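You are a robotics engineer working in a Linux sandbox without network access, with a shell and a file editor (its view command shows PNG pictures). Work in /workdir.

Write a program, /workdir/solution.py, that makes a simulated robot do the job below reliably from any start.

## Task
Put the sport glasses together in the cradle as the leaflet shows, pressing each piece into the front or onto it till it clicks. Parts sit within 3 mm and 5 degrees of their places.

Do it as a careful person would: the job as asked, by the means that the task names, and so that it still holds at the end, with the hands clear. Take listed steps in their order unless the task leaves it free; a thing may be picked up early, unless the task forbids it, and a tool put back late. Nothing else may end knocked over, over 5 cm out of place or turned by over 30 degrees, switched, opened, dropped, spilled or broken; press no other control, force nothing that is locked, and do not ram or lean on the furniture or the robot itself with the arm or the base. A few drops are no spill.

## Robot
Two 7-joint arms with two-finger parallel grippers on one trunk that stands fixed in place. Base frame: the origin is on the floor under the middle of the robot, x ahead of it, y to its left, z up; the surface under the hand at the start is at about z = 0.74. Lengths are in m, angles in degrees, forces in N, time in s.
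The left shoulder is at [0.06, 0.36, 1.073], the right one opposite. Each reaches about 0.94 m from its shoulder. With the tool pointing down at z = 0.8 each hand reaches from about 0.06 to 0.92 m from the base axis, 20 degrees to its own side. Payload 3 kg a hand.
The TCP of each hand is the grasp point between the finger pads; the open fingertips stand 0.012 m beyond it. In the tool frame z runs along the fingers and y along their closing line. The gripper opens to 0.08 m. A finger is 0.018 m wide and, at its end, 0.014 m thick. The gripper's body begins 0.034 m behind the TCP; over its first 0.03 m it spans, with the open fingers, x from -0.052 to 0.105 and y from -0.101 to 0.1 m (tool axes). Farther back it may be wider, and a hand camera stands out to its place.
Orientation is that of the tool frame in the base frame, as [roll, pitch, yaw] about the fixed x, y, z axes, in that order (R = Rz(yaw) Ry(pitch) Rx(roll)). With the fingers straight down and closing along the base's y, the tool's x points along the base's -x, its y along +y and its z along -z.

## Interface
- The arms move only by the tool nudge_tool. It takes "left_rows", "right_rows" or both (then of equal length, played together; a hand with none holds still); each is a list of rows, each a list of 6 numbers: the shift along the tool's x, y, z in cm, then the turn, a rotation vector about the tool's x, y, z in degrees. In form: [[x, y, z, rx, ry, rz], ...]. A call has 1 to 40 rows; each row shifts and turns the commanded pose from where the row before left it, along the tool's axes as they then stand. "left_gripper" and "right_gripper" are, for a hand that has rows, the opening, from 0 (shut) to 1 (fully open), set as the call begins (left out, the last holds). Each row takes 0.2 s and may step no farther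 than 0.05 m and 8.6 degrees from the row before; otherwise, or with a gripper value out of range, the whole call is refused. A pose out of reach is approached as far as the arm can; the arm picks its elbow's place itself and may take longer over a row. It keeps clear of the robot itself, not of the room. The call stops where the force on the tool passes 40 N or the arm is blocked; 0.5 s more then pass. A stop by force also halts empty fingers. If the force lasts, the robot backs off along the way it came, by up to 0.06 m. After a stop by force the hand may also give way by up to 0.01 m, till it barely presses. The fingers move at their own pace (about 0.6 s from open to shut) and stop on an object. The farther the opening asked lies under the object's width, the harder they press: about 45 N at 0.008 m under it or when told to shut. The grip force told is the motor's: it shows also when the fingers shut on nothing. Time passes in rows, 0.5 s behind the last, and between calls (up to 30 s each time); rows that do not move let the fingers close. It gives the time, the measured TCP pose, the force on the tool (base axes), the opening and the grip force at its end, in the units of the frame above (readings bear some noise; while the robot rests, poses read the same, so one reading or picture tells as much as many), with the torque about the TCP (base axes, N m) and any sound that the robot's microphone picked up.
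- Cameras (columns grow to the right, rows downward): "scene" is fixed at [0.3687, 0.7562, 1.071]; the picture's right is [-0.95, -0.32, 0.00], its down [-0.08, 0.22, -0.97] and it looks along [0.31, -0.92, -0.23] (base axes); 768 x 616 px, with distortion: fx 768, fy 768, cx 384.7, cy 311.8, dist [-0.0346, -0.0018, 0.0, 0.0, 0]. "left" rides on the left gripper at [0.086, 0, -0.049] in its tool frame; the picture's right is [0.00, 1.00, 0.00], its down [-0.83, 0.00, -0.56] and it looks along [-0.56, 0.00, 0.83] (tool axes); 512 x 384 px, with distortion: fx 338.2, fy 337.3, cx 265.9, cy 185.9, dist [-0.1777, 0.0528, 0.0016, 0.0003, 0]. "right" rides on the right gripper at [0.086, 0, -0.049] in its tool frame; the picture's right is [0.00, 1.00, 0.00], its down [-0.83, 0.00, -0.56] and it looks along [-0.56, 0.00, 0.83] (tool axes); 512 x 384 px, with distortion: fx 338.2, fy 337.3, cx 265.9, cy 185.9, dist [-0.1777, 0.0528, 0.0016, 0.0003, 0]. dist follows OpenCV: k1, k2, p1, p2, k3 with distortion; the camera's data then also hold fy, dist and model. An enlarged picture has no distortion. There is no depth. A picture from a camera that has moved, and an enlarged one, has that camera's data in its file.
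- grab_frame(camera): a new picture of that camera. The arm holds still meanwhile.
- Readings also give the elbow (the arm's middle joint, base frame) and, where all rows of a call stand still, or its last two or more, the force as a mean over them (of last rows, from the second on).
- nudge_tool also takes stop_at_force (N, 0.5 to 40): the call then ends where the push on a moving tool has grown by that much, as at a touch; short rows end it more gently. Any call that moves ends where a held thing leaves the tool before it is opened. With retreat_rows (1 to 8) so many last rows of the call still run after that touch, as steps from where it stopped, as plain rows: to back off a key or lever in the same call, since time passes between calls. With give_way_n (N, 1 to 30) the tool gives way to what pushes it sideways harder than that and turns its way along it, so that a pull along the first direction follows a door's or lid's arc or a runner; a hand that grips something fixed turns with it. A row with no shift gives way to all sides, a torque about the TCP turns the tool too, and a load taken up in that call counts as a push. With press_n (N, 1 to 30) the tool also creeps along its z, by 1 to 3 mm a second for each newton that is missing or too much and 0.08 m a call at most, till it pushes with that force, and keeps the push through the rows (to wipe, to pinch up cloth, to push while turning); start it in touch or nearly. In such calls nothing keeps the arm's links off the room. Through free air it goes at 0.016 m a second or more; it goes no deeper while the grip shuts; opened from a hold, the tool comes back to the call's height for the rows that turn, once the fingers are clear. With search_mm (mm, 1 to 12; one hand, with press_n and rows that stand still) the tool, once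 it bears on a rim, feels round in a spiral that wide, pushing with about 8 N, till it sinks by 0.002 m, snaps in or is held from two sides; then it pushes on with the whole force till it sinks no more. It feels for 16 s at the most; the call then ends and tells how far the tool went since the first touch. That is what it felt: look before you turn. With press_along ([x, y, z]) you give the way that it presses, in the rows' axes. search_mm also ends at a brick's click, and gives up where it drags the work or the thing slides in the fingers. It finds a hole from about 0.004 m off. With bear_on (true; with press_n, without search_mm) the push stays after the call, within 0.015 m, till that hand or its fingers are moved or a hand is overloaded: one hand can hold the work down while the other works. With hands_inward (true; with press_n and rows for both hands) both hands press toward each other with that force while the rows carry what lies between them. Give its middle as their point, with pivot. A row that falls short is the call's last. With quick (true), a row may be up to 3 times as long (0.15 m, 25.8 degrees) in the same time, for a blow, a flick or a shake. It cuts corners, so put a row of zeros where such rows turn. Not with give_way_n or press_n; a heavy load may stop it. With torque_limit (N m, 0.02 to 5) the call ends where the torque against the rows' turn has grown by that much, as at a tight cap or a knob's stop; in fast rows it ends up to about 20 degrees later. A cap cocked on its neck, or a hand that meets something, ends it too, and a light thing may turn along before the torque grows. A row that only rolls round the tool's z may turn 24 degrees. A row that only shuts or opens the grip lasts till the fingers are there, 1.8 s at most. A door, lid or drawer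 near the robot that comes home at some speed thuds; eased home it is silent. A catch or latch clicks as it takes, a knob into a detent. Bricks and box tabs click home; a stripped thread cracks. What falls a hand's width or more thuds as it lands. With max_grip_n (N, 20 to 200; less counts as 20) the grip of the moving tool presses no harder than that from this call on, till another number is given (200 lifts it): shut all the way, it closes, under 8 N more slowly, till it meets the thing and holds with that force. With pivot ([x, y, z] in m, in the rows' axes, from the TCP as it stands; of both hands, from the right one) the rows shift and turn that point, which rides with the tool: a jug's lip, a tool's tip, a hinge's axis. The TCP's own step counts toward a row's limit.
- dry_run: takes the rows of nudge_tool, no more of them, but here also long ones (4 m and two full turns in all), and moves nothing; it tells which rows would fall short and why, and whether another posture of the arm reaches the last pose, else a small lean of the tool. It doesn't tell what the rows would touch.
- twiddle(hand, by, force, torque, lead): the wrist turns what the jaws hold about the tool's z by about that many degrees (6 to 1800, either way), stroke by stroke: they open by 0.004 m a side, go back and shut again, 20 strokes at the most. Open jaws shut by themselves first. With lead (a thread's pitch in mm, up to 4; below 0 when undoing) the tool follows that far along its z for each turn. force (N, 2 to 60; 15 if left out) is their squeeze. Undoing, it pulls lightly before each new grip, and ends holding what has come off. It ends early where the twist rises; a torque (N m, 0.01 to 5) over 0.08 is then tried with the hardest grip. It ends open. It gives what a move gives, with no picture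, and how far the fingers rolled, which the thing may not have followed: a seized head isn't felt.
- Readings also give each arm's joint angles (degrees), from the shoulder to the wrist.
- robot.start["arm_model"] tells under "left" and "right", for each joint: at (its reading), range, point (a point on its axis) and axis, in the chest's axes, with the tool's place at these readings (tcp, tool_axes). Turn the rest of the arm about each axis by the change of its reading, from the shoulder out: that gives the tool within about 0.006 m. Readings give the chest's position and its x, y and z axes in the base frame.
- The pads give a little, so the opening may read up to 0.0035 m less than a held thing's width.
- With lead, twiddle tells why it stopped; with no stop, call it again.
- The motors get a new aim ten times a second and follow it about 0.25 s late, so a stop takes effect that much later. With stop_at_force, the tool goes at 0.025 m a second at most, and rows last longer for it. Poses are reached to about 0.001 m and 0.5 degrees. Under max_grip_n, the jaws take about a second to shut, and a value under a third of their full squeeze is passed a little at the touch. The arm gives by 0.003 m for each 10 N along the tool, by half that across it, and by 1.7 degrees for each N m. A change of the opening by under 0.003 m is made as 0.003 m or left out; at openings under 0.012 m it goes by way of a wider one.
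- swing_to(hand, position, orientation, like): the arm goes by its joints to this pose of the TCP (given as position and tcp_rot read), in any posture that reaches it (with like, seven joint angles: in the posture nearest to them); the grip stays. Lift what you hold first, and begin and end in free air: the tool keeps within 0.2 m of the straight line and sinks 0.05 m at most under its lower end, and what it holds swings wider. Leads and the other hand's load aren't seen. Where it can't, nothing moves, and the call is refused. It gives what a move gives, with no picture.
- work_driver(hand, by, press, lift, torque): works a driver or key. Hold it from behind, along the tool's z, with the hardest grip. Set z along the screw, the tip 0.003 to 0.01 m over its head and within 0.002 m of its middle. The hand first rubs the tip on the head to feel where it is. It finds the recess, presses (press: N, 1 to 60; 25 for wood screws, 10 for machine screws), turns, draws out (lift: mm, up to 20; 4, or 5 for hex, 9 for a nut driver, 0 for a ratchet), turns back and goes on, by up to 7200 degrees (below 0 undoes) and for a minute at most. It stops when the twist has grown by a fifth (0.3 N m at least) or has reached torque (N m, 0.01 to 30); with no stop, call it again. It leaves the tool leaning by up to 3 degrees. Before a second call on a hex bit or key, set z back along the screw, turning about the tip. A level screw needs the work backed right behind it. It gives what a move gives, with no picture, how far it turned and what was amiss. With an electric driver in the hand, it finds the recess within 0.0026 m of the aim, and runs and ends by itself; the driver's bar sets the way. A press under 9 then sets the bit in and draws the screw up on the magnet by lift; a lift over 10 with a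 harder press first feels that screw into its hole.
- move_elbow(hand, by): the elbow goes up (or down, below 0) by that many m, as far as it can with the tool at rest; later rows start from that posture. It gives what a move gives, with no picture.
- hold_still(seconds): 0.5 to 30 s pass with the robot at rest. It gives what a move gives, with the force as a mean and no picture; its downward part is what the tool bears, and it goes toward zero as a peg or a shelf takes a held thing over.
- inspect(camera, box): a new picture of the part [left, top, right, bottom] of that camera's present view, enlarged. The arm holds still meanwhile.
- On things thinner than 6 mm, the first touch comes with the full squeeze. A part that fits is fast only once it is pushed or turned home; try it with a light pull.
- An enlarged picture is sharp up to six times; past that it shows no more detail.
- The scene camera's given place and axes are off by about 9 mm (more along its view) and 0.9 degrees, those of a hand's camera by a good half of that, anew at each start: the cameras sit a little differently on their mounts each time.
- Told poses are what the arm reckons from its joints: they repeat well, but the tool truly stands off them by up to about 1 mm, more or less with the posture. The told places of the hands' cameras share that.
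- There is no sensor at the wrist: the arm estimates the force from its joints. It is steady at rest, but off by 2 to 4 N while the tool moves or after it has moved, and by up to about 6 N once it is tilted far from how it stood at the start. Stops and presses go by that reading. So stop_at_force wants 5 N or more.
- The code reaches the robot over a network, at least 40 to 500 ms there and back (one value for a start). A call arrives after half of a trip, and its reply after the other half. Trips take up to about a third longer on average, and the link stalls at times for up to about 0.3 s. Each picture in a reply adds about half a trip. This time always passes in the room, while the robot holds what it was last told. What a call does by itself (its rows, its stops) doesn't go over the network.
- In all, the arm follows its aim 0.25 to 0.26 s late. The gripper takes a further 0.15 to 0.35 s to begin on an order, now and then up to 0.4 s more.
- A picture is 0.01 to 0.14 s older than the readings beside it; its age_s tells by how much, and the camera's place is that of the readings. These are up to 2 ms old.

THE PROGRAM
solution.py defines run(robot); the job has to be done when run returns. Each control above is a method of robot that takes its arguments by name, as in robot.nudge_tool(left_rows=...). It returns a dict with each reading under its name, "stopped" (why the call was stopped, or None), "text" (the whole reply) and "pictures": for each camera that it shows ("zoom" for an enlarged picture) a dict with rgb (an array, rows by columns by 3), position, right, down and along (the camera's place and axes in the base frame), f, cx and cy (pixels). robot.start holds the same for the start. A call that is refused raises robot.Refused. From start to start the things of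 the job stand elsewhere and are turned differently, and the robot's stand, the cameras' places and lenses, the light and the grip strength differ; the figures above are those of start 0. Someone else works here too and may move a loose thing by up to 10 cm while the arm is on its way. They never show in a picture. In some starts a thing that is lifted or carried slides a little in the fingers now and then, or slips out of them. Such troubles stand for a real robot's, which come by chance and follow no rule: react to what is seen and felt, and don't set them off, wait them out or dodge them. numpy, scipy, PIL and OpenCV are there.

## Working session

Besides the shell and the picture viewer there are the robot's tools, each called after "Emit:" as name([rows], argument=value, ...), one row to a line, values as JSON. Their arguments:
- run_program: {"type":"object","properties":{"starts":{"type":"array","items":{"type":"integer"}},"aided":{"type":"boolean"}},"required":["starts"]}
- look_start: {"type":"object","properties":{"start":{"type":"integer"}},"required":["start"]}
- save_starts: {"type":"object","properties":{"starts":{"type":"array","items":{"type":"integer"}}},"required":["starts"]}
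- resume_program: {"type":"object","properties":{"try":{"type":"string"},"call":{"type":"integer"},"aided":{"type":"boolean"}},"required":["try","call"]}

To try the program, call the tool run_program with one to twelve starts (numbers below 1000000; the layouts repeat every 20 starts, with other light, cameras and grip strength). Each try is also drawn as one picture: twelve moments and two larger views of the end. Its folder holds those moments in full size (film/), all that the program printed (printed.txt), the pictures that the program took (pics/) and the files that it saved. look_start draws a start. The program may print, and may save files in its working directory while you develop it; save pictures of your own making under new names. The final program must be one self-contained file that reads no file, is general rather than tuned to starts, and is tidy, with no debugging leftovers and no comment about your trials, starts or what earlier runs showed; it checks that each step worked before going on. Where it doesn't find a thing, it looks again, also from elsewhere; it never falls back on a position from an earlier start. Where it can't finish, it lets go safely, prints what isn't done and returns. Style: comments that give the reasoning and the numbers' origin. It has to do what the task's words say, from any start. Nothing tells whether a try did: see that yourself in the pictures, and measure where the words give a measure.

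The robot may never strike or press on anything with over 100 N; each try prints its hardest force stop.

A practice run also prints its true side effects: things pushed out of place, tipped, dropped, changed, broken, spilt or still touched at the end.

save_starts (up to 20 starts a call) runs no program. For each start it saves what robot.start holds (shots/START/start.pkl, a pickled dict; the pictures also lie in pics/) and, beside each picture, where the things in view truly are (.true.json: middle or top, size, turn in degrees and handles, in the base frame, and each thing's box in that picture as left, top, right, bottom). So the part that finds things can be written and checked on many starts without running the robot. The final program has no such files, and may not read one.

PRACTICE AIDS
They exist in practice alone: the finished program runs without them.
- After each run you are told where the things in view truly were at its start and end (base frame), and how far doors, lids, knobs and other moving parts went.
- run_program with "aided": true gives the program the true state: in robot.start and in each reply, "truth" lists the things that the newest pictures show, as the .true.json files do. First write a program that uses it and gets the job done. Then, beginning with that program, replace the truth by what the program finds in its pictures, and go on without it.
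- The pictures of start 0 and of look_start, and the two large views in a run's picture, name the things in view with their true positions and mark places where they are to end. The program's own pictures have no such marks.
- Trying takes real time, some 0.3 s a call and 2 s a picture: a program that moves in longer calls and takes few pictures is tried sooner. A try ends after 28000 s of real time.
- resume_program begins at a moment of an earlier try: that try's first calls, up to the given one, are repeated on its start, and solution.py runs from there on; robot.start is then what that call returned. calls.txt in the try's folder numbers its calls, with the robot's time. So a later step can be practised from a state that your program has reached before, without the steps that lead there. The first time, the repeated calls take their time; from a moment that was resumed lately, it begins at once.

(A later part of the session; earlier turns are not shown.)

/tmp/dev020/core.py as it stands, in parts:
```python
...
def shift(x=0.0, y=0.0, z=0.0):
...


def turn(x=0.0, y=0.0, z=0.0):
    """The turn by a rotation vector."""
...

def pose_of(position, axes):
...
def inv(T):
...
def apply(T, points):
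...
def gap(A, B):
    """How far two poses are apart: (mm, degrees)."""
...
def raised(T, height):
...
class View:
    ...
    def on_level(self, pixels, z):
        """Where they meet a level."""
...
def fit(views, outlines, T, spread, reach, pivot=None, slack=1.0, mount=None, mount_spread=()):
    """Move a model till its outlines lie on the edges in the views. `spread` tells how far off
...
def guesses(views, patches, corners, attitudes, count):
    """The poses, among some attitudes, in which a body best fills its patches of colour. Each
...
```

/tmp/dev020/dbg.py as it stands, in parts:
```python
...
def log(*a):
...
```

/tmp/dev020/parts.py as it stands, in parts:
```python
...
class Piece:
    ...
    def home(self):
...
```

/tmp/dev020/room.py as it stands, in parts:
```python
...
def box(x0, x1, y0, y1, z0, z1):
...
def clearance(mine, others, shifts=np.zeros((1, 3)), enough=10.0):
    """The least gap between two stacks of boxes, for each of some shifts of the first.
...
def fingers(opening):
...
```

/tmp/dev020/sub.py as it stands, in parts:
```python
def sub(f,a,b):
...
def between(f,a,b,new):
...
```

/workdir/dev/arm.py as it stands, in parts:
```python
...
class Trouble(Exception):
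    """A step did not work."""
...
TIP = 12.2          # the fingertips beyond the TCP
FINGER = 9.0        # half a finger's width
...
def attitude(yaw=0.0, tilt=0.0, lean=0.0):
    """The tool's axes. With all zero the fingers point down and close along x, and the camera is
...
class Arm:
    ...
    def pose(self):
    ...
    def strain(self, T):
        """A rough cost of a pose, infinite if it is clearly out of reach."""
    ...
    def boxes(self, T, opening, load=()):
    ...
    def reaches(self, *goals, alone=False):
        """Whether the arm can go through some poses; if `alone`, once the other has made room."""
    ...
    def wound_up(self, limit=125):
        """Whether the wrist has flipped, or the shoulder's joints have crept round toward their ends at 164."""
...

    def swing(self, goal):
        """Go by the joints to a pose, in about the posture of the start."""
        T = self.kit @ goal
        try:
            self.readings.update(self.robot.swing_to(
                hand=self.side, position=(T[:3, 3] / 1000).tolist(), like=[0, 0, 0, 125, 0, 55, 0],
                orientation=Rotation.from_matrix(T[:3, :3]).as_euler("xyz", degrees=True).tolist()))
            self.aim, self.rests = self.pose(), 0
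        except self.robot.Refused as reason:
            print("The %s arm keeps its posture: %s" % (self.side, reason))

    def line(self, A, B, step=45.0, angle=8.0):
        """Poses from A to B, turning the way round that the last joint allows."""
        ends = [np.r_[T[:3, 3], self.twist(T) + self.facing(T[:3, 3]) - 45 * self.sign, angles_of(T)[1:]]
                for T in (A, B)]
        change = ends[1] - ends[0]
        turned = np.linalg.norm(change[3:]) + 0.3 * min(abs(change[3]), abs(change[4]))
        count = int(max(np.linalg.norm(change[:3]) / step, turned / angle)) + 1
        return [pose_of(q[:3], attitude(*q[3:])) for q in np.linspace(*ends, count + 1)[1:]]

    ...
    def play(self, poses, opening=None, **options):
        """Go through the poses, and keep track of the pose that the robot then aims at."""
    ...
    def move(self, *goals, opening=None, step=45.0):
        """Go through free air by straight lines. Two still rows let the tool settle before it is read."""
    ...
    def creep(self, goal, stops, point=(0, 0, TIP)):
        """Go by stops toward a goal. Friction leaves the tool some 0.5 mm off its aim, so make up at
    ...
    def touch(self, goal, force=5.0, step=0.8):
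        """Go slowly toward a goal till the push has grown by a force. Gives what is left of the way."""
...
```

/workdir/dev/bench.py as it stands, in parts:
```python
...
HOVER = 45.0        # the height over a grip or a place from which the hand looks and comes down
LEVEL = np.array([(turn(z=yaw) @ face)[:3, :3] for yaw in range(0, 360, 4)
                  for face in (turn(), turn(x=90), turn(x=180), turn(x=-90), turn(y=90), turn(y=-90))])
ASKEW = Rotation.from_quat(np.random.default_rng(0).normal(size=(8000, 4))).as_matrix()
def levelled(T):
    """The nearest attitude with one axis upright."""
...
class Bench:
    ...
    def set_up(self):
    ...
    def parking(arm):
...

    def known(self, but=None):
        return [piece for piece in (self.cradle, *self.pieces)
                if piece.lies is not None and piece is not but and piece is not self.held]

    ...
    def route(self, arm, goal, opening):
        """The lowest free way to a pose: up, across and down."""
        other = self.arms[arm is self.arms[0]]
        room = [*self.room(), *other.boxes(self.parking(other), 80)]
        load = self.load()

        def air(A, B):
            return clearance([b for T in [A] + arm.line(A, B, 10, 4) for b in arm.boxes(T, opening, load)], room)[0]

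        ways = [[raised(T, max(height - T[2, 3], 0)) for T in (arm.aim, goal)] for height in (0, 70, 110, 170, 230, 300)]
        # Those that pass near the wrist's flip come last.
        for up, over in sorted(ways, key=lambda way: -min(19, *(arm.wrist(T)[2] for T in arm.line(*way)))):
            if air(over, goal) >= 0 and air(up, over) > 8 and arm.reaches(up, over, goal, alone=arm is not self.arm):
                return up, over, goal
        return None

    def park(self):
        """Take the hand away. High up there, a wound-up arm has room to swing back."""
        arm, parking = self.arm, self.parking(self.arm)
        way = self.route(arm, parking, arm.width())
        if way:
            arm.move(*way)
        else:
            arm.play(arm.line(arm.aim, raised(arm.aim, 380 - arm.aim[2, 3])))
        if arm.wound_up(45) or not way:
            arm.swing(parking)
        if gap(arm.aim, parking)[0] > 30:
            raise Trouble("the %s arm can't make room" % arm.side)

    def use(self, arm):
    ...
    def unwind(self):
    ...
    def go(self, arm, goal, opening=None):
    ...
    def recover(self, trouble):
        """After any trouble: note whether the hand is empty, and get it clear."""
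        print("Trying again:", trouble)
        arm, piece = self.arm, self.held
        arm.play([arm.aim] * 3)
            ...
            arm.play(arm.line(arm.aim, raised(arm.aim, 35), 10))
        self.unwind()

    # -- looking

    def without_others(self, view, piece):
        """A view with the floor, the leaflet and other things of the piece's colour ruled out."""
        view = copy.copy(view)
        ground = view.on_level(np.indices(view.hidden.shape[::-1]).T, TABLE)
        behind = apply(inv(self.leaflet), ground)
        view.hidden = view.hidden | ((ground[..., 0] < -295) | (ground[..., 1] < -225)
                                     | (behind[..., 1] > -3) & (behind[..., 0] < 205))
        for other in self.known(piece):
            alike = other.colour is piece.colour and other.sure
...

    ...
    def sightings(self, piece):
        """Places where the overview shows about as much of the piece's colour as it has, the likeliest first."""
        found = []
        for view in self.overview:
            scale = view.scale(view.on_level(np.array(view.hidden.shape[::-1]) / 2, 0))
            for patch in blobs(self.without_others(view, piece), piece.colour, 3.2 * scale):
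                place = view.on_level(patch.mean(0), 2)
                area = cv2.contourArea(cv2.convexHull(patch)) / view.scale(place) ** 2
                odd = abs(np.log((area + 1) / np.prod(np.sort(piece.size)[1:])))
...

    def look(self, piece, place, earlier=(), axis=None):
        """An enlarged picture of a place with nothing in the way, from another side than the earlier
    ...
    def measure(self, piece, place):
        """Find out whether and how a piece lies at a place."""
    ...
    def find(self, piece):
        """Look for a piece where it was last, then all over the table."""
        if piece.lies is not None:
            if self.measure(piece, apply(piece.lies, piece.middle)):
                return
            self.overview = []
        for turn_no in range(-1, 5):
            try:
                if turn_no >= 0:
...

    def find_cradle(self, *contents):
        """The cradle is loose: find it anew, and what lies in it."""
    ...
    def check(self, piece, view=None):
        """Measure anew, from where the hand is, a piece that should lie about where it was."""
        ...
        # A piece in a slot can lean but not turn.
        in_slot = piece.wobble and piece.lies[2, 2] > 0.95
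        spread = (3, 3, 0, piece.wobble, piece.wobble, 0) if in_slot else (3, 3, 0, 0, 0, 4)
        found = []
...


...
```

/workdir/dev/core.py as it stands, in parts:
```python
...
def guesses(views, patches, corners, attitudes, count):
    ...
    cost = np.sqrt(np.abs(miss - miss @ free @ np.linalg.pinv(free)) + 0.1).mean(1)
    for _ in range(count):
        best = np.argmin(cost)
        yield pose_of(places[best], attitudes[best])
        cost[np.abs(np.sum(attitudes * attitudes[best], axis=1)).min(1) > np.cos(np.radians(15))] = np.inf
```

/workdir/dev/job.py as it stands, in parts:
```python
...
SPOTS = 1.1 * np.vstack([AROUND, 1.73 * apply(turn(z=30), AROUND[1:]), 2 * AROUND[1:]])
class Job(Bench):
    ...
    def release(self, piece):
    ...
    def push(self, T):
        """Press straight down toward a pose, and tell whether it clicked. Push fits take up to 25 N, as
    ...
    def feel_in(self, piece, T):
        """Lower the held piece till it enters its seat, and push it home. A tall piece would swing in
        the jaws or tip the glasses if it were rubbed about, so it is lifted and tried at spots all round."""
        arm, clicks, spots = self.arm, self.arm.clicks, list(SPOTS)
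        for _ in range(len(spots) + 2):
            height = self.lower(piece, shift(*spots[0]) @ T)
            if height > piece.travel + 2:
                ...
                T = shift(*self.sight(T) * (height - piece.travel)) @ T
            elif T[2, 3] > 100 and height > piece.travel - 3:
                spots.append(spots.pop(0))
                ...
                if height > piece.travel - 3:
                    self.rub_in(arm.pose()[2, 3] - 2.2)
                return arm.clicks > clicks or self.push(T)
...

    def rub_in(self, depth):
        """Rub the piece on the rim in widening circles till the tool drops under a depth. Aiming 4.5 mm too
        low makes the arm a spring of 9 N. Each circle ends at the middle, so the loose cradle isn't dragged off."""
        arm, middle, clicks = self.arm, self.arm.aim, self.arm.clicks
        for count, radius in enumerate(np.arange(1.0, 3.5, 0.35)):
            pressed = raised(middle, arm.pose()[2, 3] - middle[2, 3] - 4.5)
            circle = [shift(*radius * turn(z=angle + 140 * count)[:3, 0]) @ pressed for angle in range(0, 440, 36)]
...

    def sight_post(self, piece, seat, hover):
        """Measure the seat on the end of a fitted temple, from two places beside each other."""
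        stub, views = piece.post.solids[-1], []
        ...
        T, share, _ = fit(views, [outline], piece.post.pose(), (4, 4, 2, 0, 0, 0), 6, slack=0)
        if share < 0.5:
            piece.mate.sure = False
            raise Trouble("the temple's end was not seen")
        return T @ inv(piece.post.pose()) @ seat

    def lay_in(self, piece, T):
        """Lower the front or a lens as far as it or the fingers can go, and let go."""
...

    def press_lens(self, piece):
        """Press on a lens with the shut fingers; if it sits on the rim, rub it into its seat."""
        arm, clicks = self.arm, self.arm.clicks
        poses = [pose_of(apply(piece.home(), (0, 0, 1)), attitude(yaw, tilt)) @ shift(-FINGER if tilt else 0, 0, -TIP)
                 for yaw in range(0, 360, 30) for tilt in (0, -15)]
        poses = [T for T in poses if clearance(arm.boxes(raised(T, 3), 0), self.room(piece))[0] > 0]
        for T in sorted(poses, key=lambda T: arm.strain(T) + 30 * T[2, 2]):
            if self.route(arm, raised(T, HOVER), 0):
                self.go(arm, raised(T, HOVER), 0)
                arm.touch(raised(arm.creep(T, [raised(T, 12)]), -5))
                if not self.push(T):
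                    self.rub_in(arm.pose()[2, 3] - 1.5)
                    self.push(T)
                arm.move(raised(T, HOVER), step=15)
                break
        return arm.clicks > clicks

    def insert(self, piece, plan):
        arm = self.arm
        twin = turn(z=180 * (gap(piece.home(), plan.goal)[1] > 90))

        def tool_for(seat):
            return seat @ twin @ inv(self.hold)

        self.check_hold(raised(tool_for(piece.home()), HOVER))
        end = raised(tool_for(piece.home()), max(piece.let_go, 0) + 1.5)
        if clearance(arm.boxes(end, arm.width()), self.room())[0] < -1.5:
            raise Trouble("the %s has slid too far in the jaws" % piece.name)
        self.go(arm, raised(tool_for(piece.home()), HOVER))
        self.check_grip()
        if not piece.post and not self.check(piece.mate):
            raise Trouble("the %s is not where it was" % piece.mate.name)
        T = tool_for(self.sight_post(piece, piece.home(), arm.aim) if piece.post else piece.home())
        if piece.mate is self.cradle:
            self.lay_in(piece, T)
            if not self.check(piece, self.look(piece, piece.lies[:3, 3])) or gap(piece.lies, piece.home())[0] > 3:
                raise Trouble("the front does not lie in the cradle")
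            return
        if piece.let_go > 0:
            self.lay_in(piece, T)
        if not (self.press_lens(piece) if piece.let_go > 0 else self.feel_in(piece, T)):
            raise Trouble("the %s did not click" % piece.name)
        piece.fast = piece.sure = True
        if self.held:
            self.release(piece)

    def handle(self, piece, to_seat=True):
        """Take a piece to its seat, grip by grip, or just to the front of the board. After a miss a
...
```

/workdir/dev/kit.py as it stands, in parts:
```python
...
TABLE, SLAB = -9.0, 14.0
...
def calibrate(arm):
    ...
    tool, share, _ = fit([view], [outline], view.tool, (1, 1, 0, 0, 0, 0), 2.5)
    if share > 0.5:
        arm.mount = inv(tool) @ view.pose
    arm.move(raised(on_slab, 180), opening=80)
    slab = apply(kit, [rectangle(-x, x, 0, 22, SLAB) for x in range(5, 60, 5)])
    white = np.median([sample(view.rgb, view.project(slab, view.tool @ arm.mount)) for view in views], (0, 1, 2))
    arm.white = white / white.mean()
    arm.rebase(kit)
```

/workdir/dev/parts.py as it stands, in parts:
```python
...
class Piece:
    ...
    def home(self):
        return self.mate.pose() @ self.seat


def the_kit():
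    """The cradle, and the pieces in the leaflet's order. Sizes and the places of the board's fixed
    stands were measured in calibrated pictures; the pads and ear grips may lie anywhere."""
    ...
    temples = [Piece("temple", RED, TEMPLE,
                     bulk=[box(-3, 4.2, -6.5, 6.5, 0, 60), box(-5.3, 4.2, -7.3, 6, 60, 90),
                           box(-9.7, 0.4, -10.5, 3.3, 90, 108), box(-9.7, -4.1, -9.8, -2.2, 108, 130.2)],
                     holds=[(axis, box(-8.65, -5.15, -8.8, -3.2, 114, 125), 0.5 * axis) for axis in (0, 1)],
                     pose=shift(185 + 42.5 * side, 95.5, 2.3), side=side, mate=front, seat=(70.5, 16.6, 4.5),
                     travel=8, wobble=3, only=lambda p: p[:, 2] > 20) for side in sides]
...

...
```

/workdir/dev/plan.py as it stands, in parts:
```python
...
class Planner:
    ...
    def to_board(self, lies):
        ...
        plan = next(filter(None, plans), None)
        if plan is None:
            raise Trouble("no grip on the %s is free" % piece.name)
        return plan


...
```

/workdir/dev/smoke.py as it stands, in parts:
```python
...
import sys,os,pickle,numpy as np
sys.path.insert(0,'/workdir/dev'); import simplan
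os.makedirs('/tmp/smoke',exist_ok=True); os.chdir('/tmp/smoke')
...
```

```bash
cd /workdir/dev; mkdir -p bak22 && cp core.py room.py arm.py kit.py parts.py bench.py plan.py job.py dbg.py bak22/; cat > /tmp/ed1.py <<'EOF'
import sys; sys.path.insert(0,'/workdir/dev')
from sub import *
# 1
between('bench.py','    def without_others','        for other in self.known(piece):','''    def without_others(self, view, piece):
        """A view with other things of the piece's colour ruled out, and for a loose piece the floor and the leaflet."""
        view = copy.copy(view)
        ground = view.on_level(np.indices(view.hidden.shape[::-1]).T, TABLE)
        behind = apply(inv(self.leaflet), ground)
        off_table = (ground[..., 0] < -295) | (ground[..., 1] < -225) | (behind[..., 1] > -3) & (behind[..., 0] < 205)
        view.hidden = view.hidden | (off_table & (not piece.fast))
''')
sub('job.py','''        if share < 0.5:
            piece.mate.sure = False
            raise Trouble("the temple's end was not seen")
        return T @ inv(piece.post.pose()) @ seat
''','''        if share > 0.5:
            return T @ inv(piece.post.pose()) @ piece.home()
        self.find_cradle(piece.mate)
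        self.go(self.arm, hover)
        return piece.home()
''')
sub('job.py','''    def sight_post(self, piece, seat, hover):
        """Measure the seat on the end of a fitted temple, from two places beside each other."""''','''    def sight_post(self, piece, hover):
        """Measure the seat on the end of a fitted temple, from two places beside each other. If it
        doesn't stand out from there, measure the front from elsewhere and go by that."""''')
sub('job.py','self.sight_post(piece, piece.home(), arm.aim)','self.sight_post(piece, arm.aim)')
# 3
between('arm.py','    def swing','    def line','''    def swing(self, goal):
        """Go by the joints to a pose, in about the posture of the start. Tells whether the robot found a way."""
        T = self.kit @ goal
        try:
            self.readings.update(self.robot.swing_to(
                hand=self.side, position=(T[:3, 3] / 1000).tolist(), like=[0, 0, 0, 125, 0, 55, 0],
                orientation=Rotation.from_matrix(T[:3, :3]).as_euler("xyz", degrees=True).tolist()))
        except self.robot.Refused:
            return False
        self.aim, self.rests = self.pose(), 0
        return True

''')
sub('bench.py','''        if arm.wound_up(45) or not way:
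            arm.swing(parking)
''','''        if (arm.wound_up(45) or not way) and not arm.swing(parking):
            farther = shift(y=200) @ parking
            if way and arm.reaches(farther):
                arm.move(farther)
                arm.swing(farther)
                arm.move(parking)
''')
# 4
sub('core.py','''    for _ in range(count):
        best = np.argmin(cost)
        yield pose_of(places[best], attitudes[best])
        cost[np.abs(np.sum(attitudes * attitudes[best], axis=1)).min(1) > np.cos(np.radians(15))] = np.inf
''','''    symmetric = np.allclose(corners.mean(0), 0)
    for _ in range(count):
        best = np.argmin(cost)
        yield pose_of(places[best], attitudes[best])
        alike = np.sum(attitudes * attitudes[best], axis=1)
        cost[(np.abs(alike) if symmetric else alike).min(1) > np.cos(np.radians(15))] = np.inf
''')
sub('bench.py','''            found = []
            for attitudes, count, tilt in ((LEVEL, 8, 0), (ASKEW, 12, 10)):
                for guess in guesses(views[-3:], patches[-3:], piece.corners, attitudes, count):
                    T, share, _ = fit(views[-3:], piece.outlines, guess, (2, 2, 2, tilt, tilt, 10), 3)
                    found.append((share - 0.08 * (tilt > 0), T))    # two more freedoms fit a little better anyway
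''','''            found = []
            for attitudes, count, tilt, doubt in ((LEVEL, 8, piece.wobble, 0), (ASKEW, 12, 10, 0.08)):
                for guess in guesses(views[-3:], patches[-3:], piece.corners, attitudes, count):
                    T, share, _ = fit(views[-3:], piece.outlines, guess, (2, 2, 2, tilt, tilt, 10), 3)
                    found.append((share - doubt, T))        # two more freedoms fit a little better anyway
''')
sub('bench.py','''        if piece.lies is not None:
            if self.measure(piece, apply(piece.lies, piece.middle)):
                return
            self.overview = []
''','''        if piece.lies is not None:
            place = apply(piece.lies, piece.middle)
            if piece.in_slot() and self.check(piece, self.look(piece, place)) or self.measure(piece, place):
                return
            self.overview = []
''')
sub('bench.py','''        in_slot = piece.wobble and piece.lies[2, 2] > 0.95
        spread = (3, 3, 0, piece.wobble, piece.wobble, 0) if in_slot else (3, 3, 0, 0, 0, 4)''','''        spread = (3, 3, 0, piece.wobble, piece.wobble, 0) if piece.in_slot() else (3, 3, 0, 0, 0, 4)''')
sub('parts.py','''        return self.mate.pose() @ self.seat
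''','''        return self.mate.pose() @ self.seat

    def in_slot(self):
        return self.wobble > 0 and self.lies[2, 2] > 0.95
''')
sub('parts.py','''                     bulk=[box(-3, 4.2, -6.5, 6.5, 0, 60), box(-5.3, 4.2, -7.3, 6, 60, 90),
                           box(-9.7, 0.4, -10.5, 3.3, 90, 108), box(-9.7, -4.1, -9.8, -2.2, 108, 130.2)],
                     holds=[(axis, box(-8.65, -5.15, -8.8, -3.2, 114, 125), 0.5 * axis) for axis in (0, 1)],
''','''                     bulk=[box(-3, 4.2, -6.5, 6.5, 0, 40), box(-3.1, 4.2, -6.2, 6.2, 40, 72),
                           box(-5.3, 2.6, -7.3, 5, 72, 90), box(-9.7, 0.4, -10.5, 3.3, 90, 108),
                           box(-9.7, -4.1, -9.8, -2.2, 108, 130.2)],
                     holds=[*((axis, box(-8.65, -5.15, -8.8, -3.2, 114, 125), 0.5 * axis) for axis in (0, 1)),
                            (1, box(-0.45, 3.15, -5, 5, 52, 62), 1.9)],
''')
sub('job.py','elif T[2, 3] > 100 and height','elif tall and height')
sub('job.py','''        arm, clicks, spots = self.arm, self.arm.clicks, list(SPOTS)
''','''        arm, clicks, spots = self.arm, self.arm.clicks, list(SPOTS)
        tall = apply(piece.home(), piece.corners)[:, 2].max() > 100
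''')
sub('plan.py','''        if plan is None:
            raise Trouble("no grip''','''        if plan is None:
            piece.sure = False
            raise Trouble("no grip''')
# 2
between('job.py','    def press_lens','    def insert','''    def press_lens(self, piece):
        """Press a lens in with the shut fingers. If it lies on the rim, they first slide it over its seat."""
        arm, clicks = self.arm, self.arm.clicks
        poses = [pose_of(apply(piece.home(), (0, 0, 1)), attitude(yaw, tilt)) @ shift(-FINGER if tilt else 0, 0, -TIP)
                 for yaw in range(0, 360, 30) for tilt in (0, -15)]
        poses = [T for T in poses if clearance(arm.boxes(raised(T, 3), 0), self.room(piece))[0] > 0]
        poses.sort(key=lambda T: arm.strain(T) + 30 * T[2, 2] + 0.1 * abs(T[1, 1]))
        T = next((T for T in poses if self.route(arm, raised(T, HOVER), 0)), None)
        if T is None:
            self.use(self.other(arm))
            raise Trouble("the %s arm can't press the lens" % arm.side)
        grip, on_rim = inv(piece.home()) @ T, gap(piece.lies, piece.home())[0] > 0.1
        self.go(arm, raised(T, HOVER), 0)
        if on_rim and not (self.check(piece.mate) and self.check(piece)):
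            raise Trouble("the lens is not where it was")
        T = piece.home() @ grip
        start = pose_of((*piece.lies[:2, 3], piece.home()[2, 3]), levelled(piece.lies)) @ grip
        piece.sure = False
        arm.touch(raised(arm.creep(start, [raised(start, 16)]), -5))
        if on_rim:
            height = arm.pose()[2, 3]
            pressed = raised(arm.aim, -3)
            arm.play([pressed] + arm.line(pressed, T @ inv(start) @ pressed, 0.5, 1))
            self.rub_in(height - 0.6, 3, 2)
        self.push(T)
        arm.move(raised(T, HOVER), step=15)
        if arm.clicks == clicks:
            raise Trouble("the lens did not click")
        piece.fast = piece.sure = True

''')
sub('job.py','''    def rub_in(self, depth):
        """Rub the piece on the rim in widening circles till the tool drops under a depth. Aiming 4.5 mm too
        low makes the arm a spring of 9 N. Each circle ends at the middle, so the loose cradle isn't dragged off."""''','''    def rub_in(self, depth, spring, widest):
        """Rub the piece on the rim in widening circles till the tool drops under a depth. Aiming too low makes
        the arm a spring, of 2 N for each mm. Each circle ends at the middle, so the loose cradle isn't dragged off."""''')
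sub('job.py','np.arange(1.0, 3.5, 0.35)','np.arange(1.0, widest, 0.35)')
sub('job.py','middle[2, 3] - 4.5)','middle[2, 3] - spring)')
sub('job.py','self.rub_in(arm.pose()[2, 3] - 2.2)','self.rub_in(arm.pose()[2, 3] - 2.2, 4.5, 3.5)')
between('job.py','        if piece.mate is self.cradle:\n            self.lay_in','    def handle','''        if piece.mate is self.cradle:
            self.lay_in(piece, T)
            if not self.check(piece, self.look(piece, piece.lies[:3, 3])) or gap(piece.lies, piece.home())[0] > 3:
                raise Trouble("the front does not lie in the cradle")
        elif piece.let_go > 0:
            self.lay_in(piece, T)
            self.press_lens(piece)
        elif self.feel_in(piece, T):
            piece.fast = piece.sure = True
            self.release(piece)
        else:
            raise Trouble("the %s did not click" % piece.name)

''')
sub('job.py','''                    self.unwind()
                    (plan, seats)''','''                    self.unwind()
                    if piece.let_go > 0 and np.all(np.less(gap(piece.lies, piece.home()), (12, 30))):
                        return self.press_lens(piece)
                    (plan, seats)''')
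sub('bench.py','''    def known(self, but=None):''','''    def other(self, arm):
        return self.arms[arm is self.arms[0]]

    def known(self, but=None):''')
sub('bench.py','''        other = self.arms[arm is self.arms[0]]
        room = [*self.room(), *other.boxes(self.parking(other), 80)]''','''        other = self.other(arm)
        room = [*self.room(), *other.boxes(self.parking(other), 80)]''')
EOF
python3 /tmp/ed1.py; cat > t_lens.py <<'EOF'

_li=Job.lay_in; _rng=np.random.default_rng(); _once=set()
def _li2(self,piece,T):
    if piece.name=='lens' and piece.no not in _once:
        _once.add(piece.no); a=_rng.uniform(0,6.28); o=_rng.uniform(2,4.5)*np.array([np.cos(a),np.sin(a),0]); y=_rng.uniform(-7,7); log('OFFSET',o,y); print('OFFSET',o,round(y))
        c=piece.home()[:3,3]; T=shift(*c+o)@turn(z=y)@shift(*-c)@T
    return _li(self,piece,T)
Job.lay_in=_li2
def _asm(self):
    self.set_up()
    for p in self.pieces[:3]: self.handle(p)
Job.assemble=_asm
EOF
./build.sh; cd /workdir; OMP_NUM_THREADS=1 python3 dev/smoke.py 2 2>&1 | tail; dev/build.sh t_lens
```

```text
calls 682 real 35 llnnbbssttee
```

Emit:
run_program(starts=[0,1,3,5,6,9,10,13], aided=true)

```text
start 0: the program ran to its end; ended at 322 s after 196 calls; force stops 2, the hardest at 40 N; side effects: none; picture: runs/023_start0/film.png
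truly, at the start (base frame, m): frame front middle [0.803, 0.202, 0.767], turned -95.0 degrees; left mirror lens middle [0.685, 0.182, 0.764], turned -95.0 degrees; nose pad middle [0.807, 0.079, 0.753], turned 4.0 degrees; brow pad middle [0.59, -0.014, 0.753], turned 122.0 degrees; side shield middle [0.684, -0.189, 0.772], turned -95.0 degrees; left sport temple middle [0.764, -0.19, 0.816], turned -95.0 degrees; ear grip middle [0.651, -0.123, 0.753], turned -94.0 degrees; right mirror lens middle [0.692, 0.267, 0.764], turned -95.0 degrees; nose pad middle [0.846, 0.034, 0.744], turned -35.0 degrees; brow pad middle [0.607, 0.231, 0.753], turned -109.0 degrees; side shield middle [0.691, -0.104, 0.772], turned -95.0 degrees; right sport temple middle [0.77, -0.116, 0.816], turned -95.0 degrees; ear grip middle [0.529, -0.219, 0.751], turned -95.0 degrees; brown mailer left inner wall middle [0.603, -0.276, 0.741], turned to 0.0 degrees (shut 90.0, open 0.0); brown mailer left wall top middle [0.6, -0.31, 0.741], turned to 0.0 degrees (shut 90.0, open 0.0); brown mailer left outer wall middle [0.597, -0.345, 0.741], turned to -0.0 degrees (shut 90.0, open 0.0)
truly, at the end (base frame, m): frame front middle [0.694, 0.037, 0.769], turned -94.0 degrees; left mirror lens middle [0.689, 0.0, 0.766], turned -94.0 degrees; nose pad middle [0.807, 0.079, 0.753], turned -6.0 degrees; brow pad middle [0.59, -0.014, 0.753], turned 122.0 degrees; side shield middle [0.684, -0.189, 0.772], turned -95.0 degrees; left sport temple middle [0.764, -0.19, 0.816], turned -95.0 degrees; ear grip middle [0.651, -0.124, 0.753], turned -95.0 degrees; right mirror lens middle [0.693, 0.074, 0.766], turned -94.0 degrees; nose pad middle [0.846, 0.034, 0.744], turned -35.0 degrees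; brow pad middle [0.607, 0.231, 0.753], turned -109.0 degrees; side shield middle [0.691, -0.104, 0.772], turned -95.0 degrees; right sport temple middle [0.77, -0.117, 0.816], turned -95.0 degrees; ear grip middle [0.53, -0.22, 0.751], turned -95.0 degrees
truly, parts that move: brown mailer left inner wall turns from 90 (shut) to 0 (open) degrees: 0 at the start, 0 to 0 on the way, 0 at the end; brown mailer left wall top turns from 90 (shut) to 0 (open) degrees: 0 at the start, 0 to 0 on the way, 0 at the end; brown mailer left outer wall turns from 90 (shut) to 0 (open) degrees: -0 at the start, -0 to -0 on the way, -0 at the end
OFFSET [-2.91 -3.4   0.  ] -7
OFFSET [ 3.21 -1.74  0.  ] -5
Trying again: the lens did not click
calls 196 real 364 ll----------

start 1: the program ran to its end; ended at 664 s after 352 calls; force stops 0; side effects: none; picture: runs/023_start1/film.png
truly, at the start (base frame, m): frame front middle [0.812, 0.248, 0.767], turned -92.0 degrees; left mirror lens middle [0.695, 0.222, 0.764], turned -92.0 degrees; nose pad middle [0.522, 0.306, 0.753], turned -151.0 degrees; brow pad middle [0.627, -0.001, 0.753], turned -39.0 degrees; side shield middle [0.713, -0.15, 0.772], turned -92.0 degrees; left sport temple middle [0.793, -0.146, 0.816], turned -92.0 degrees; ear grip middle [0.533, -0.126, 0.753], turned 82.0 degrees; right mirror lens middle [0.697, 0.306, 0.764], turned -92.0 degrees; nose pad middle [0.5, 0.082, 0.745], turned 161.0 degrees; brow pad middle [0.613, 0.133, 0.753], turned 94.0 degrees; side shield middle [0.716, -0.064, 0.772], turned -92.0 degrees; right sport temple middle [0.795, -0.072, 0.816], turned -92.0 degrees; ear grip middle [0.487, -0.076, 0.744], turned -102.0 degrees; brown mailer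 left front ear middle [0.546, -0.316, 0.741], turned to -0.0 degrees (shut 90.0, open 0.0); nose rest middle [0.748, 0.451, 0.776], turned -92.0 degrees; brown mailer left inner wall middle [0.637, -0.24, 0.741], turned to 0.0 degrees (shut 90.0, open 0.0)
truly, at the end (base frame, m): frame front middle [0.713, 0.078, 0.769], turned -93.0 degrees; left mirror lens middle [0.709, 0.041, 0.766], turned -93.0 degrees; nose pad middle [0.523, 0.306, 0.753], turned -102.0 degrees; brow pad middle [0.628, -0.001, 0.753], turned -39.0 degrees; side shield middle [0.714, -0.15, 0.772], turned -92.0 degrees; left sport temple middle [0.794, -0.146, 0.816], turned -92.0 degrees; ear grip middle [0.533, -0.127, 0.753], turned 80.0 degrees; right mirror lens middle [0.712, 0.115, 0.766], turned -93.0 degrees; nose pad middle [0.5, 0.082, 0.745], turned 161.0 degrees; brow pad middle [0.614, 0.133, 0.753], turned 94.0 degrees; side shield middle [0.717, -0.064, 0.772], turned -92.0 degrees; right sport temple middle [0.796, -0.073, 0.816], turned -92.0 degrees; ear grip middle [0.487, -0.076, 0.744], turned -102.0 degrees
truly, parts that move: brown mailer left front ear turns from 90 (shut) to 0 (open) degrees: -0 at the start, -0 to -0 on the way, -0 at the end; brown mailer left inner wall turns from 90 (shut) to 0 (open) degrees: 0 at the start, 0 to 0 on the way, 0 at the end; brown mailer left wall top turns from 90 (shut) to 0 (open) degrees: 0 at the start, 0 to 0 on the way, 0 at the end; brown mailer left outer wall turns from 90 (shut) to 0 (open) degrees: -0 at the start, -0 to -0 on the way, -0 at the end
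OFFSET [ 3.8 -2.   0. ] -1
Trying again: the lens did not click
Trying again: the lens did not click
Trying again: the lens did not click
OFFSET [-3.18 -0.1   0.  ] -3
Trying again: the lens did not click
calls 352 real 845 ll----------

start 3: the program ran to its end; ended at 852 s after 521 calls; force stops 3, the hardest at 40 N; side effects: none; picture: runs/023_start3/film.png
truly, at the start (base frame, m): frame front middle [0.691, 0.15, 0.767], turned -93.0 degrees; left mirror lens middle [0.573, 0.127, 0.764], turned -93.0 degrees; nose pad middle [0.502, -0.067, 0.753], turned -35.0 degrees; brow pad middle [0.462, -0.011, 0.753], turned -68.0 degrees; side shield middle [0.581, -0.245, 0.772], turned -93.0 degrees; left sport temple middle [0.661, -0.244, 0.816], turned -93.0 degrees; ear grip middle [0.405, -0.098, 0.753], turned -53.0 degrees; right mirror lens middle [0.578, 0.212, 0.764], turned -93.0 degrees; nose pad middle [0.639, 0.255, 0.744], turned -121.0 degrees; brow pad middle [0.696, -0.118, 0.753], turned -64.0 degrees; side shield middle [0.586, -0.159, 0.772], turned -93.0 degrees; right sport temple middle [0.665, -0.169, 0.816], turned -93.0 degrees; ear grip middle [0.639, -0.333, 0.744], turned 71.0 degrees; brown mailer left inner wall middle [0.502, -0.333, 0.741], turned to 0.0 degrees (shut 90.0, open 0.0); brown mailer left wall top middle [0.5, -0.367, 0.741], turned to 0.0 degrees (shut 90.0, open 0.0); brown mailer left outer wall middle [0.498, -0.402, 0.741], turned to -0.0 degrees (shut 90.0, open 0.0)
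truly, at the end (base frame, m): frame front middle [0.586, -0.016, 0.769], turned -94.0 degrees; left mirror lens middle [0.574, 0.127, 0.764], turned -93.0 degrees; nose pad middle [0.503, -0.066, 0.753], turned -40.0 degrees; brow pad middle [0.463, -0.011, 0.753], turned -68.0 degrees; side shield middle [0.582, -0.244, 0.772], turned -93.0 degrees; left sport temple middle [0.662, -0.242, 0.816], turned -93.0 degrees; ear grip middle [0.406, -0.098, 0.753], turned -54.0 degrees; right mirror lens middle [0.59, 0.02, 0.767], turned -94.0 degrees; nose pad middle [0.639, 0.255, 0.744], turned -33.0 degrees; brow pad middle [0.697, -0.118, 0.753], turned -64.0 degrees; side shield middle [0.587, -0.158, 0.772], turned -93.0 degrees; right sport temple middle [0.666, -0.17, 0.816], turned -93.0 degrees; ear grip middle [0.639, -0.333, 0.744], turned 71.0 degrees
truly, parts that move: brown mailer left inner wall turns from 90 (shut) to 0 (open) degrees: 0 at the start, 0 to 0 on the way, 0 at the end; brown mailer left wall top turns from 90 (shut) to 0 (open) degrees: 0 at the start, 0 to 0 on the way, 0 at the end; brown mailer left outer wall turns from 90 (shut) to 0 (open) degrees: -0 at the start, -0 to -0 on the way, -0 at the end; brown mailer left front ear turns from 90 (shut) to 0 (open) degrees: -0 at the start, -0 to -0 on the way, -0 at the end
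OFFSET [2.24 3.12 0.  ] -4
Trying again: the lens did not click
Trying again: the lens did not click
Trying again: the lens did not click
Trying again: the lens did not click
Trying again: the lens did not click
Trying again: the lens did not click
Trying again: the lens did not click
Trying again: the lens did not click
Trying again: the lens did not click
Trying again: the lens did not click
Giving up: the lens was not found. Not fitted: lens, lens, nose pad, nose pad, brow pad, brow pad, side shield, side shield, temple, temple, ear grip, ear grip.
calls 521 real 1148 ------------

start 5: the program ran to its end; ended at 314 s after 196 calls; force stops 0; side effects: none; picture: runs/023_start5/film.png
truly, at the start (base frame, m): frame front middle [0.738, 0.117, 0.767], turned -97.0 degrees; left mirror lens middle [0.62, 0.102, 0.764], turned -97.0 degrees; nose pad middle [0.754, -0.094, 0.753], turned 0.0 degrees; brow pad middle [0.699, -0.137, 0.753], turned -100.0 degrees; side shield middle [0.606, -0.27, 0.772], turned -97.0 degrees; left sport temple middle [0.685, -0.274, 0.816], turned -97.0 degrees; ear grip middle [0.538, 0.033, 0.753], turned 8.0 degrees; right mirror lens middle [0.63, 0.186, 0.764], turned -97.0 degrees; nose pad middle [0.574, 0.226, 0.753], turned 40.0 degrees; brow pad middle [0.516, -0.089, 0.753], turned -21.0 degrees; side shield middle [0.616, -0.184, 0.772], turned -97.0 degrees; right sport temple middle [0.694, -0.199, 0.816], turned -97.0 degrees; ear grip middle [0.722, -0.279, 0.753], turned 44.0 degrees; nose rest middle [0.692, 0.326, 0.776], turned -97.0 degrees; brown mailer left inner wall middle [0.522, -0.354, 0.741], turned to 0.0 degrees (shut 90.0, open 0.0); nose rest middle [0.752, 0.319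, 0.776], turned -97.0 degrees
truly, at the end (base frame, m): frame front middle [0.623, -0.042, 0.769], turned -97.0 degrees; left mirror lens middle [0.616, -0.079, 0.766], turned -97.0 degrees; nose pad middle [0.754, -0.094, 0.753], turned -2.0 degrees; brow pad middle [0.699, -0.137, 0.753], turned -100.0 degrees; side shield middle [0.606, -0.27, 0.772], turned -97.0 degrees; left sport temple middle [0.686, -0.273, 0.816], turned -97.0 degrees; ear grip middle [0.538, 0.033, 0.753], turned 7.0 degrees; right mirror lens middle [0.624, -0.005, 0.766], turned -97.0 degrees; nose pad middle [0.574, 0.226, 0.753], turned 40.0 degrees; brow pad middle [0.516, -0.089, 0.753], turned -21.0 degrees; side shield middle [0.616, -0.185, 0.772], turned -97.0 degrees; right sport temple middle [0.694, -0.2, 0.816], turned -97.0 degrees; ear grip middle [0.722, -0.28, 0.753], turned 45.0 degrees
truly, parts that move: brown mailer left inner wall turns from 90 (shut) to 0 (open) degrees: 0 at the start, 0 to 0 on the way, 0 at the end
OFFSET [0.09 3.3  0.  ] 3
Trying again: the lens did not click
OFFSET [0.03 2.06 0.  ] 2
calls 196 real 361 ll----------

start 6: the program ran to its end; ended at 469 s after 256 calls; force stops 0; side effects: none; picture: runs/023_start6/film.png
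truly, at the start (base frame, m): frame front middle [0.723, 0.263, 0.767], turned -91.0 degrees; left mirror lens middle [0.606, 0.236, 0.764], turned -91.0 degrees; nose pad middle [0.436, 0.211, 0.753], turned -3.0 degrees; brow pad middle [0.431, -0.175, 0.751], turned -49.0 degrees; side shield middle [0.627, -0.135, 0.772], turned -91.0 degrees; left sport temple middle [0.707, -0.132, 0.816], turned -91.0 degrees; ear grip middle [0.662, -0.128, 0.753], turned 71.0 degrees; right mirror lens middle [0.608, 0.321, 0.764], turned -91.0 degrees; nose pad middle [0.703, 0.095, 0.753], turned -33.0 degrees; brow pad middle [0.504, -0.162, 0.753], turned -172.0 degrees; side shield middle [0.629, -0.049, 0.772], turned -91.0 degrees; right sport temple middle [0.709, -0.057, 0.816], turned -91.0 degrees; ear grip middle [0.46, -0.018, 0.753], turned -74.0 degrees; glazing cradle middle [0.619, 0.093, 0.759], turned -91.0 degrees; glasses job board middle [0.594, 0.094, 0.754], turned -91.0 degrees; brown mailer left inner wall middle [0.552, -0.226, 0.741], turned to 0.0 degrees (shut 90.0, open 0.0)
truly, at the end (base frame, m): frame front middle [0.624, 0.092, 0.769], turned -92.0 degrees; left mirror lens middle [0.62, 0.055, 0.766], turned -92.0 degrees; nose pad middle [0.437, 0.211, 0.753], turned -5.0 degrees; brow pad middle [0.432, -0.175, 0.751], turned -49.0 degrees; side shield middle [0.628, -0.136, 0.772], turned -91.0 degrees; left sport temple middle [0.707, -0.131, 0.816], turned -91.0 degrees; ear grip middle [0.663, -0.128, 0.753], turned 71.0 degrees; right mirror lens middle [0.622, 0.129, 0.766], turned -92.0 degrees; nose pad middle [0.704, 0.095, 0.753], turned -39.0 degrees; brow pad middle [0.505, -0.163, 0.753], turned -172.0 degrees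; side shield middle [0.63, -0.05, 0.772], turned -91.0 degrees; right sport temple middle [0.709, -0.058, 0.816], turned -91.0 degrees; ear grip middle [0.46, -0.019, 0.753], turned -75.0 degrees
truly, parts that move: brown mailer left inner wall turns from 90 (shut) to 0 (open) degrees: 0 at the start, 0 to 0 on the way, 0 at the end
OFFSET [-2.04 -3.07  0.  ] -5
Trying again: the lens did not click
Trying again: the lens did not click
OFFSET [1.37 2.69 0.  ] -7
Trying again: the lens did not click
calls 256 real 647 ll----------

start 9: the program ran to its end; ended at 349 s after 225 calls; force stops 0; side effects: none; picture: runs/023_start9/film.png
truly, at the start (base frame, m): frame front middle [0.69, 0.118, 0.767], turned -94.0 degrees; left mirror lens middle [0.572, 0.098, 0.764], turned -94.0 degrees; nose pad middle [0.427, 0.058, 0.753], turned -5.0 degrees; brow pad middle [0.572, -0.242, 0.753], turned -172.0 degrees; side shield middle [0.572, -0.274, 0.772], turned -94.0 degrees; left sport temple middle [0.652, -0.275, 0.816], turned -94.0 degrees; ear grip middle [0.468, 0.053, 0.753], turned -75.0 degrees; right mirror lens middle [0.578, 0.182, 0.764], turned -94.0 degrees; nose pad middle [0.646, -0.019, 0.753], turned 13.0 degrees; brow pad middle [0.456, -0.241, 0.753], turned 28.0 degrees; side shield middle [0.579, -0.188, 0.772], turned -94.0 degrees; right sport temple middle [0.658, -0.2, 0.816], turned -94.0 degrees; ear grip middle [0.592, -0.352, 0.746], turned 54.0 degrees; brown mailer left inner wall middle [0.531, -0.373, 0.741], turned to 0.0 degrees (shut 90.0, open 0.0); glazing cradle middle [0.577, -0.046, 0.759], turned -94.0 degrees; glasses job board middle [0.552, -0.044, 0.754], turned -94.0 degrees
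truly, at the end (base frame, m): frame front middle [0.58, -0.045, 0.769], turned -96.0 degrees; left mirror lens middle [0.572, 0.098, 0.764], turned -94.0 degrees; nose pad middle [0.427, 0.058, 0.753], turned -7.0 degrees; brow pad middle [0.573, -0.242, 0.753], turned -172.0 degrees; side shield middle [0.573, -0.274, 0.772], turned -94.0 degrees; left sport temple middle [0.652, -0.274, 0.816], turned -94.0 degrees; ear grip middle [0.468, 0.053, 0.753], turned -77.0 degrees; right mirror lens middle [0.578, -0.012, 0.771], turned -80.0 degrees; nose pad middle [0.646, -0.019, 0.753], turned 11.0 degrees; brow pad middle [0.456, -0.241, 0.753], turned 28.0 degrees; side shield middle [0.579, -0.188, 0.772], turned -94.0 degrees; right sport temple middle [0.658, -0.201, 0.816], turned -94.0 degrees; ear grip middle [0.592, -0.352, 0.746], turned 54.0 degrees
truly, parts that move: brown mailer left inner wall turns from 90 (shut) to 0 (open) degrees: 0 at the start, 0 to 0 on the way, 0 at the end; brown mailer left front ear turns from 90 (shut) to 0 (open) degrees: -0 at the start, -0 to -0 on the way, -0 at the end; brown mailer left wall top turns from 90 (shut) to 0 (open) degrees: 0 at the start, 0 to 0 on the way, 0 at the end
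OFFSET [ 2.04 -1.27  0.  ] 7
Trying again: the lens did not click
Giving up: the lens was not found. Not fitted: lens, lens, nose pad, nose pad, brow pad, brow pad, side shield, side shield, temple, temple, ear grip, ear grip.
calls 225 real 260 ------------

start 10: the program ran to its end; ended at 449 s after 312 calls; force stops 0; side effects: none; picture: runs/023_start10/film.png
truly, at the start (base frame, m): frame front middle [0.669, 0.131, 0.767], turned -94.0 degrees; left mirror lens middle [0.551, 0.109, 0.764], turned -94.0 degrees; nose pad middle [0.604, 0.162, 0.753], turned -35.0 degrees; brow pad middle [0.591, -0.362, 0.744], turned 37.0 degrees; side shield middle [0.556, -0.263, 0.772], turned -94.0 degrees; left sport temple middle [0.636, -0.262, 0.816], turned -94.0 degrees; ear grip middle [0.389, -0.319, 0.746], turned 95.0 degrees; right mirror lens middle [0.557, 0.194, 0.764], turned -94.0 degrees; nose pad middle [0.469, 0.078, 0.753], turned -37.0 degrees; brow pad middle [0.38, -0.172, 0.753], turned -119.0 degrees; side shield middle [0.562, -0.177, 0.772], turned -94.0 degrees; right sport temple middle [0.641, -0.188, 0.816], turned -94.0 degrees; ear grip middle [0.704, -0.169, 0.75], turned -1.0 degrees; glazing cradle middle [0.558, -0.034, 0.759], turned -94.0 degrees; glasses job board middle [0.533, -0.032, 0.754], turned -94.0 degrees; brown mailer left back ear middle [0.521, -0.428, 0.741], turned to 0.0 degrees (shut 90.0, open 0.0)
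truly, at the end (base frame, m): frame front middle [0.561, -0.034, 0.769], turned -94.0 degrees; left mirror lens middle [0.56, -0.071, 0.767], turned -97.0 degrees; nose pad middle [0.604, 0.162, 0.753], turned -42.0 degrees; brow pad middle [0.591, -0.362, 0.744], turned 37.0 degrees; side shield middle [0.556, -0.262, 0.772], turned -94.0 degrees; left sport temple middle [0.636, -0.261, 0.816], turned -94.0 degrees; ear grip middle [0.389, -0.319, 0.746], turned 95.0 degrees; right mirror lens middle [0.561, 0.004, 0.766], turned -94.0 degrees; nose pad middle [0.469, 0.078, 0.753], turned -43.0 degrees; brow pad middle [0.38, -0.171, 0.753], turned -119.0 degrees; side shield middle [0.562, -0.177, 0.772], turned -94.0 degrees; right sport temple middle [0.641, -0.188, 0.816], turned -94.0 degrees; ear grip middle [0.704, -0.169, 0.75], turned -4.0 degrees
truly, parts that move: brown mailer left back ear turns from 90 (shut) to 0 (open) degrees: 0 at the start, 0 to 0 on the way, 0 at the end; brown mailer left inner wall turns from 90 (shut) to 0 (open) degrees: 0 at the start, 0 to 0 on the way, 0 at the end; brown mailer left wall top turns from 90 (shut) to 0 (open) degrees: 0 at the start, 0 to 0 on the way, 0 at the end
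OFFSET [-4.29 -0.55  0.  ] -4
OFFSET [-1.22  4.12  0.  ] 0
Trying again: the lens did not click
Trying again: the lens did not click
Giving up: the lens was not found. Not fitted: lens, nose pad, nose pad, brow pad, brow pad, side shield, side shield, temple, temple, ear grip, ear grip.
calls 312 real 440 l-----------

start 13: the program ran to its end; ended at 311 s after 200 calls; force stops 0; side effects: none; picture: runs/023_start13/film.png
truly, at the start (base frame, m): frame front middle [0.757, 0.081, 0.767], turned -93.0 degrees; left mirror lens middle [0.64, 0.058, 0.764], turned -93.0 degrees; nose pad middle [0.579, 0.047, 0.753], turned 34.0 degrees; brow pad middle [0.812, -0.22, 0.744], turned -77.0 degrees; side shield middle [0.652, -0.314, 0.772], turned -93.0 degrees; left sport temple middle [0.731, -0.312, 0.816], turned -93.0 degrees; ear grip middle [0.572, -0.01, 0.753], turned 150.0 degrees; right mirror lens middle [0.644, 0.142, 0.764], turned -93.0 degrees; nose pad middle [0.459, 0.144, 0.749], turned 177.0 degrees; brow pad middle [0.422, -0.334, 0.744], turned -85.0 degrees; side shield middle [0.656, -0.228, 0.772], turned -93.0 degrees; right sport temple middle [0.735, -0.238, 0.816], turned -93.0 degrees; ear grip middle [0.757, -0.079, 0.753], turned 19.0 degrees; nose rest middle [0.697, 0.286, 0.776], turned -93.0 degrees; nose rest middle [0.757, 0.283, 0.776], turned -93.0 degrees; brown mailer left inner wall middle [0.574, -0.403, 0.741], turned to 0.0 degrees (shut 90.0, open 0.0)
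truly, at the end (base frame, m): frame front middle [0.653, -0.086, 0.769], turned -93.0 degrees; left mirror lens middle [0.648, -0.123, 0.766], turned -93.0 degrees; nose pad middle [0.579, 0.047, 0.753], turned 32.0 degrees; brow pad middle [0.812, -0.22, 0.744], turned -77.0 degrees; side shield middle [0.652, -0.314, 0.772], turned -93.0 degrees; left sport temple middle [0.732, -0.312, 0.816], turned -93.0 degrees; ear grip middle [0.572, -0.01, 0.753], turned 157.0 degrees; right mirror lens middle [0.652, -0.049, 0.766], turned -93.0 degrees; nose pad middle [0.459, 0.144, 0.748], turned 177.0 degrees; brow pad middle [0.422, -0.334, 0.744], turned -85.0 degrees; side shield middle [0.656, -0.228, 0.772], turned -93.0 degrees; right sport temple middle [0.735, -0.239, 0.816], turned -93.0 degrees; ear grip middle [0.757, -0.079, 0.753], turned 18.0 degrees
truly, parts that move: brown mailer left inner wall turns from 90 (shut) to 0 (open) degrees: 0 at the start, 0 to 0 on the way, 0 at the end
OFFSET [2.17 2.89 0.  ] 5
Trying again: the lens did not click
OFFSET [-2.36 -0.01  0.  ] 3
calls 200 real 369 ll----------
```

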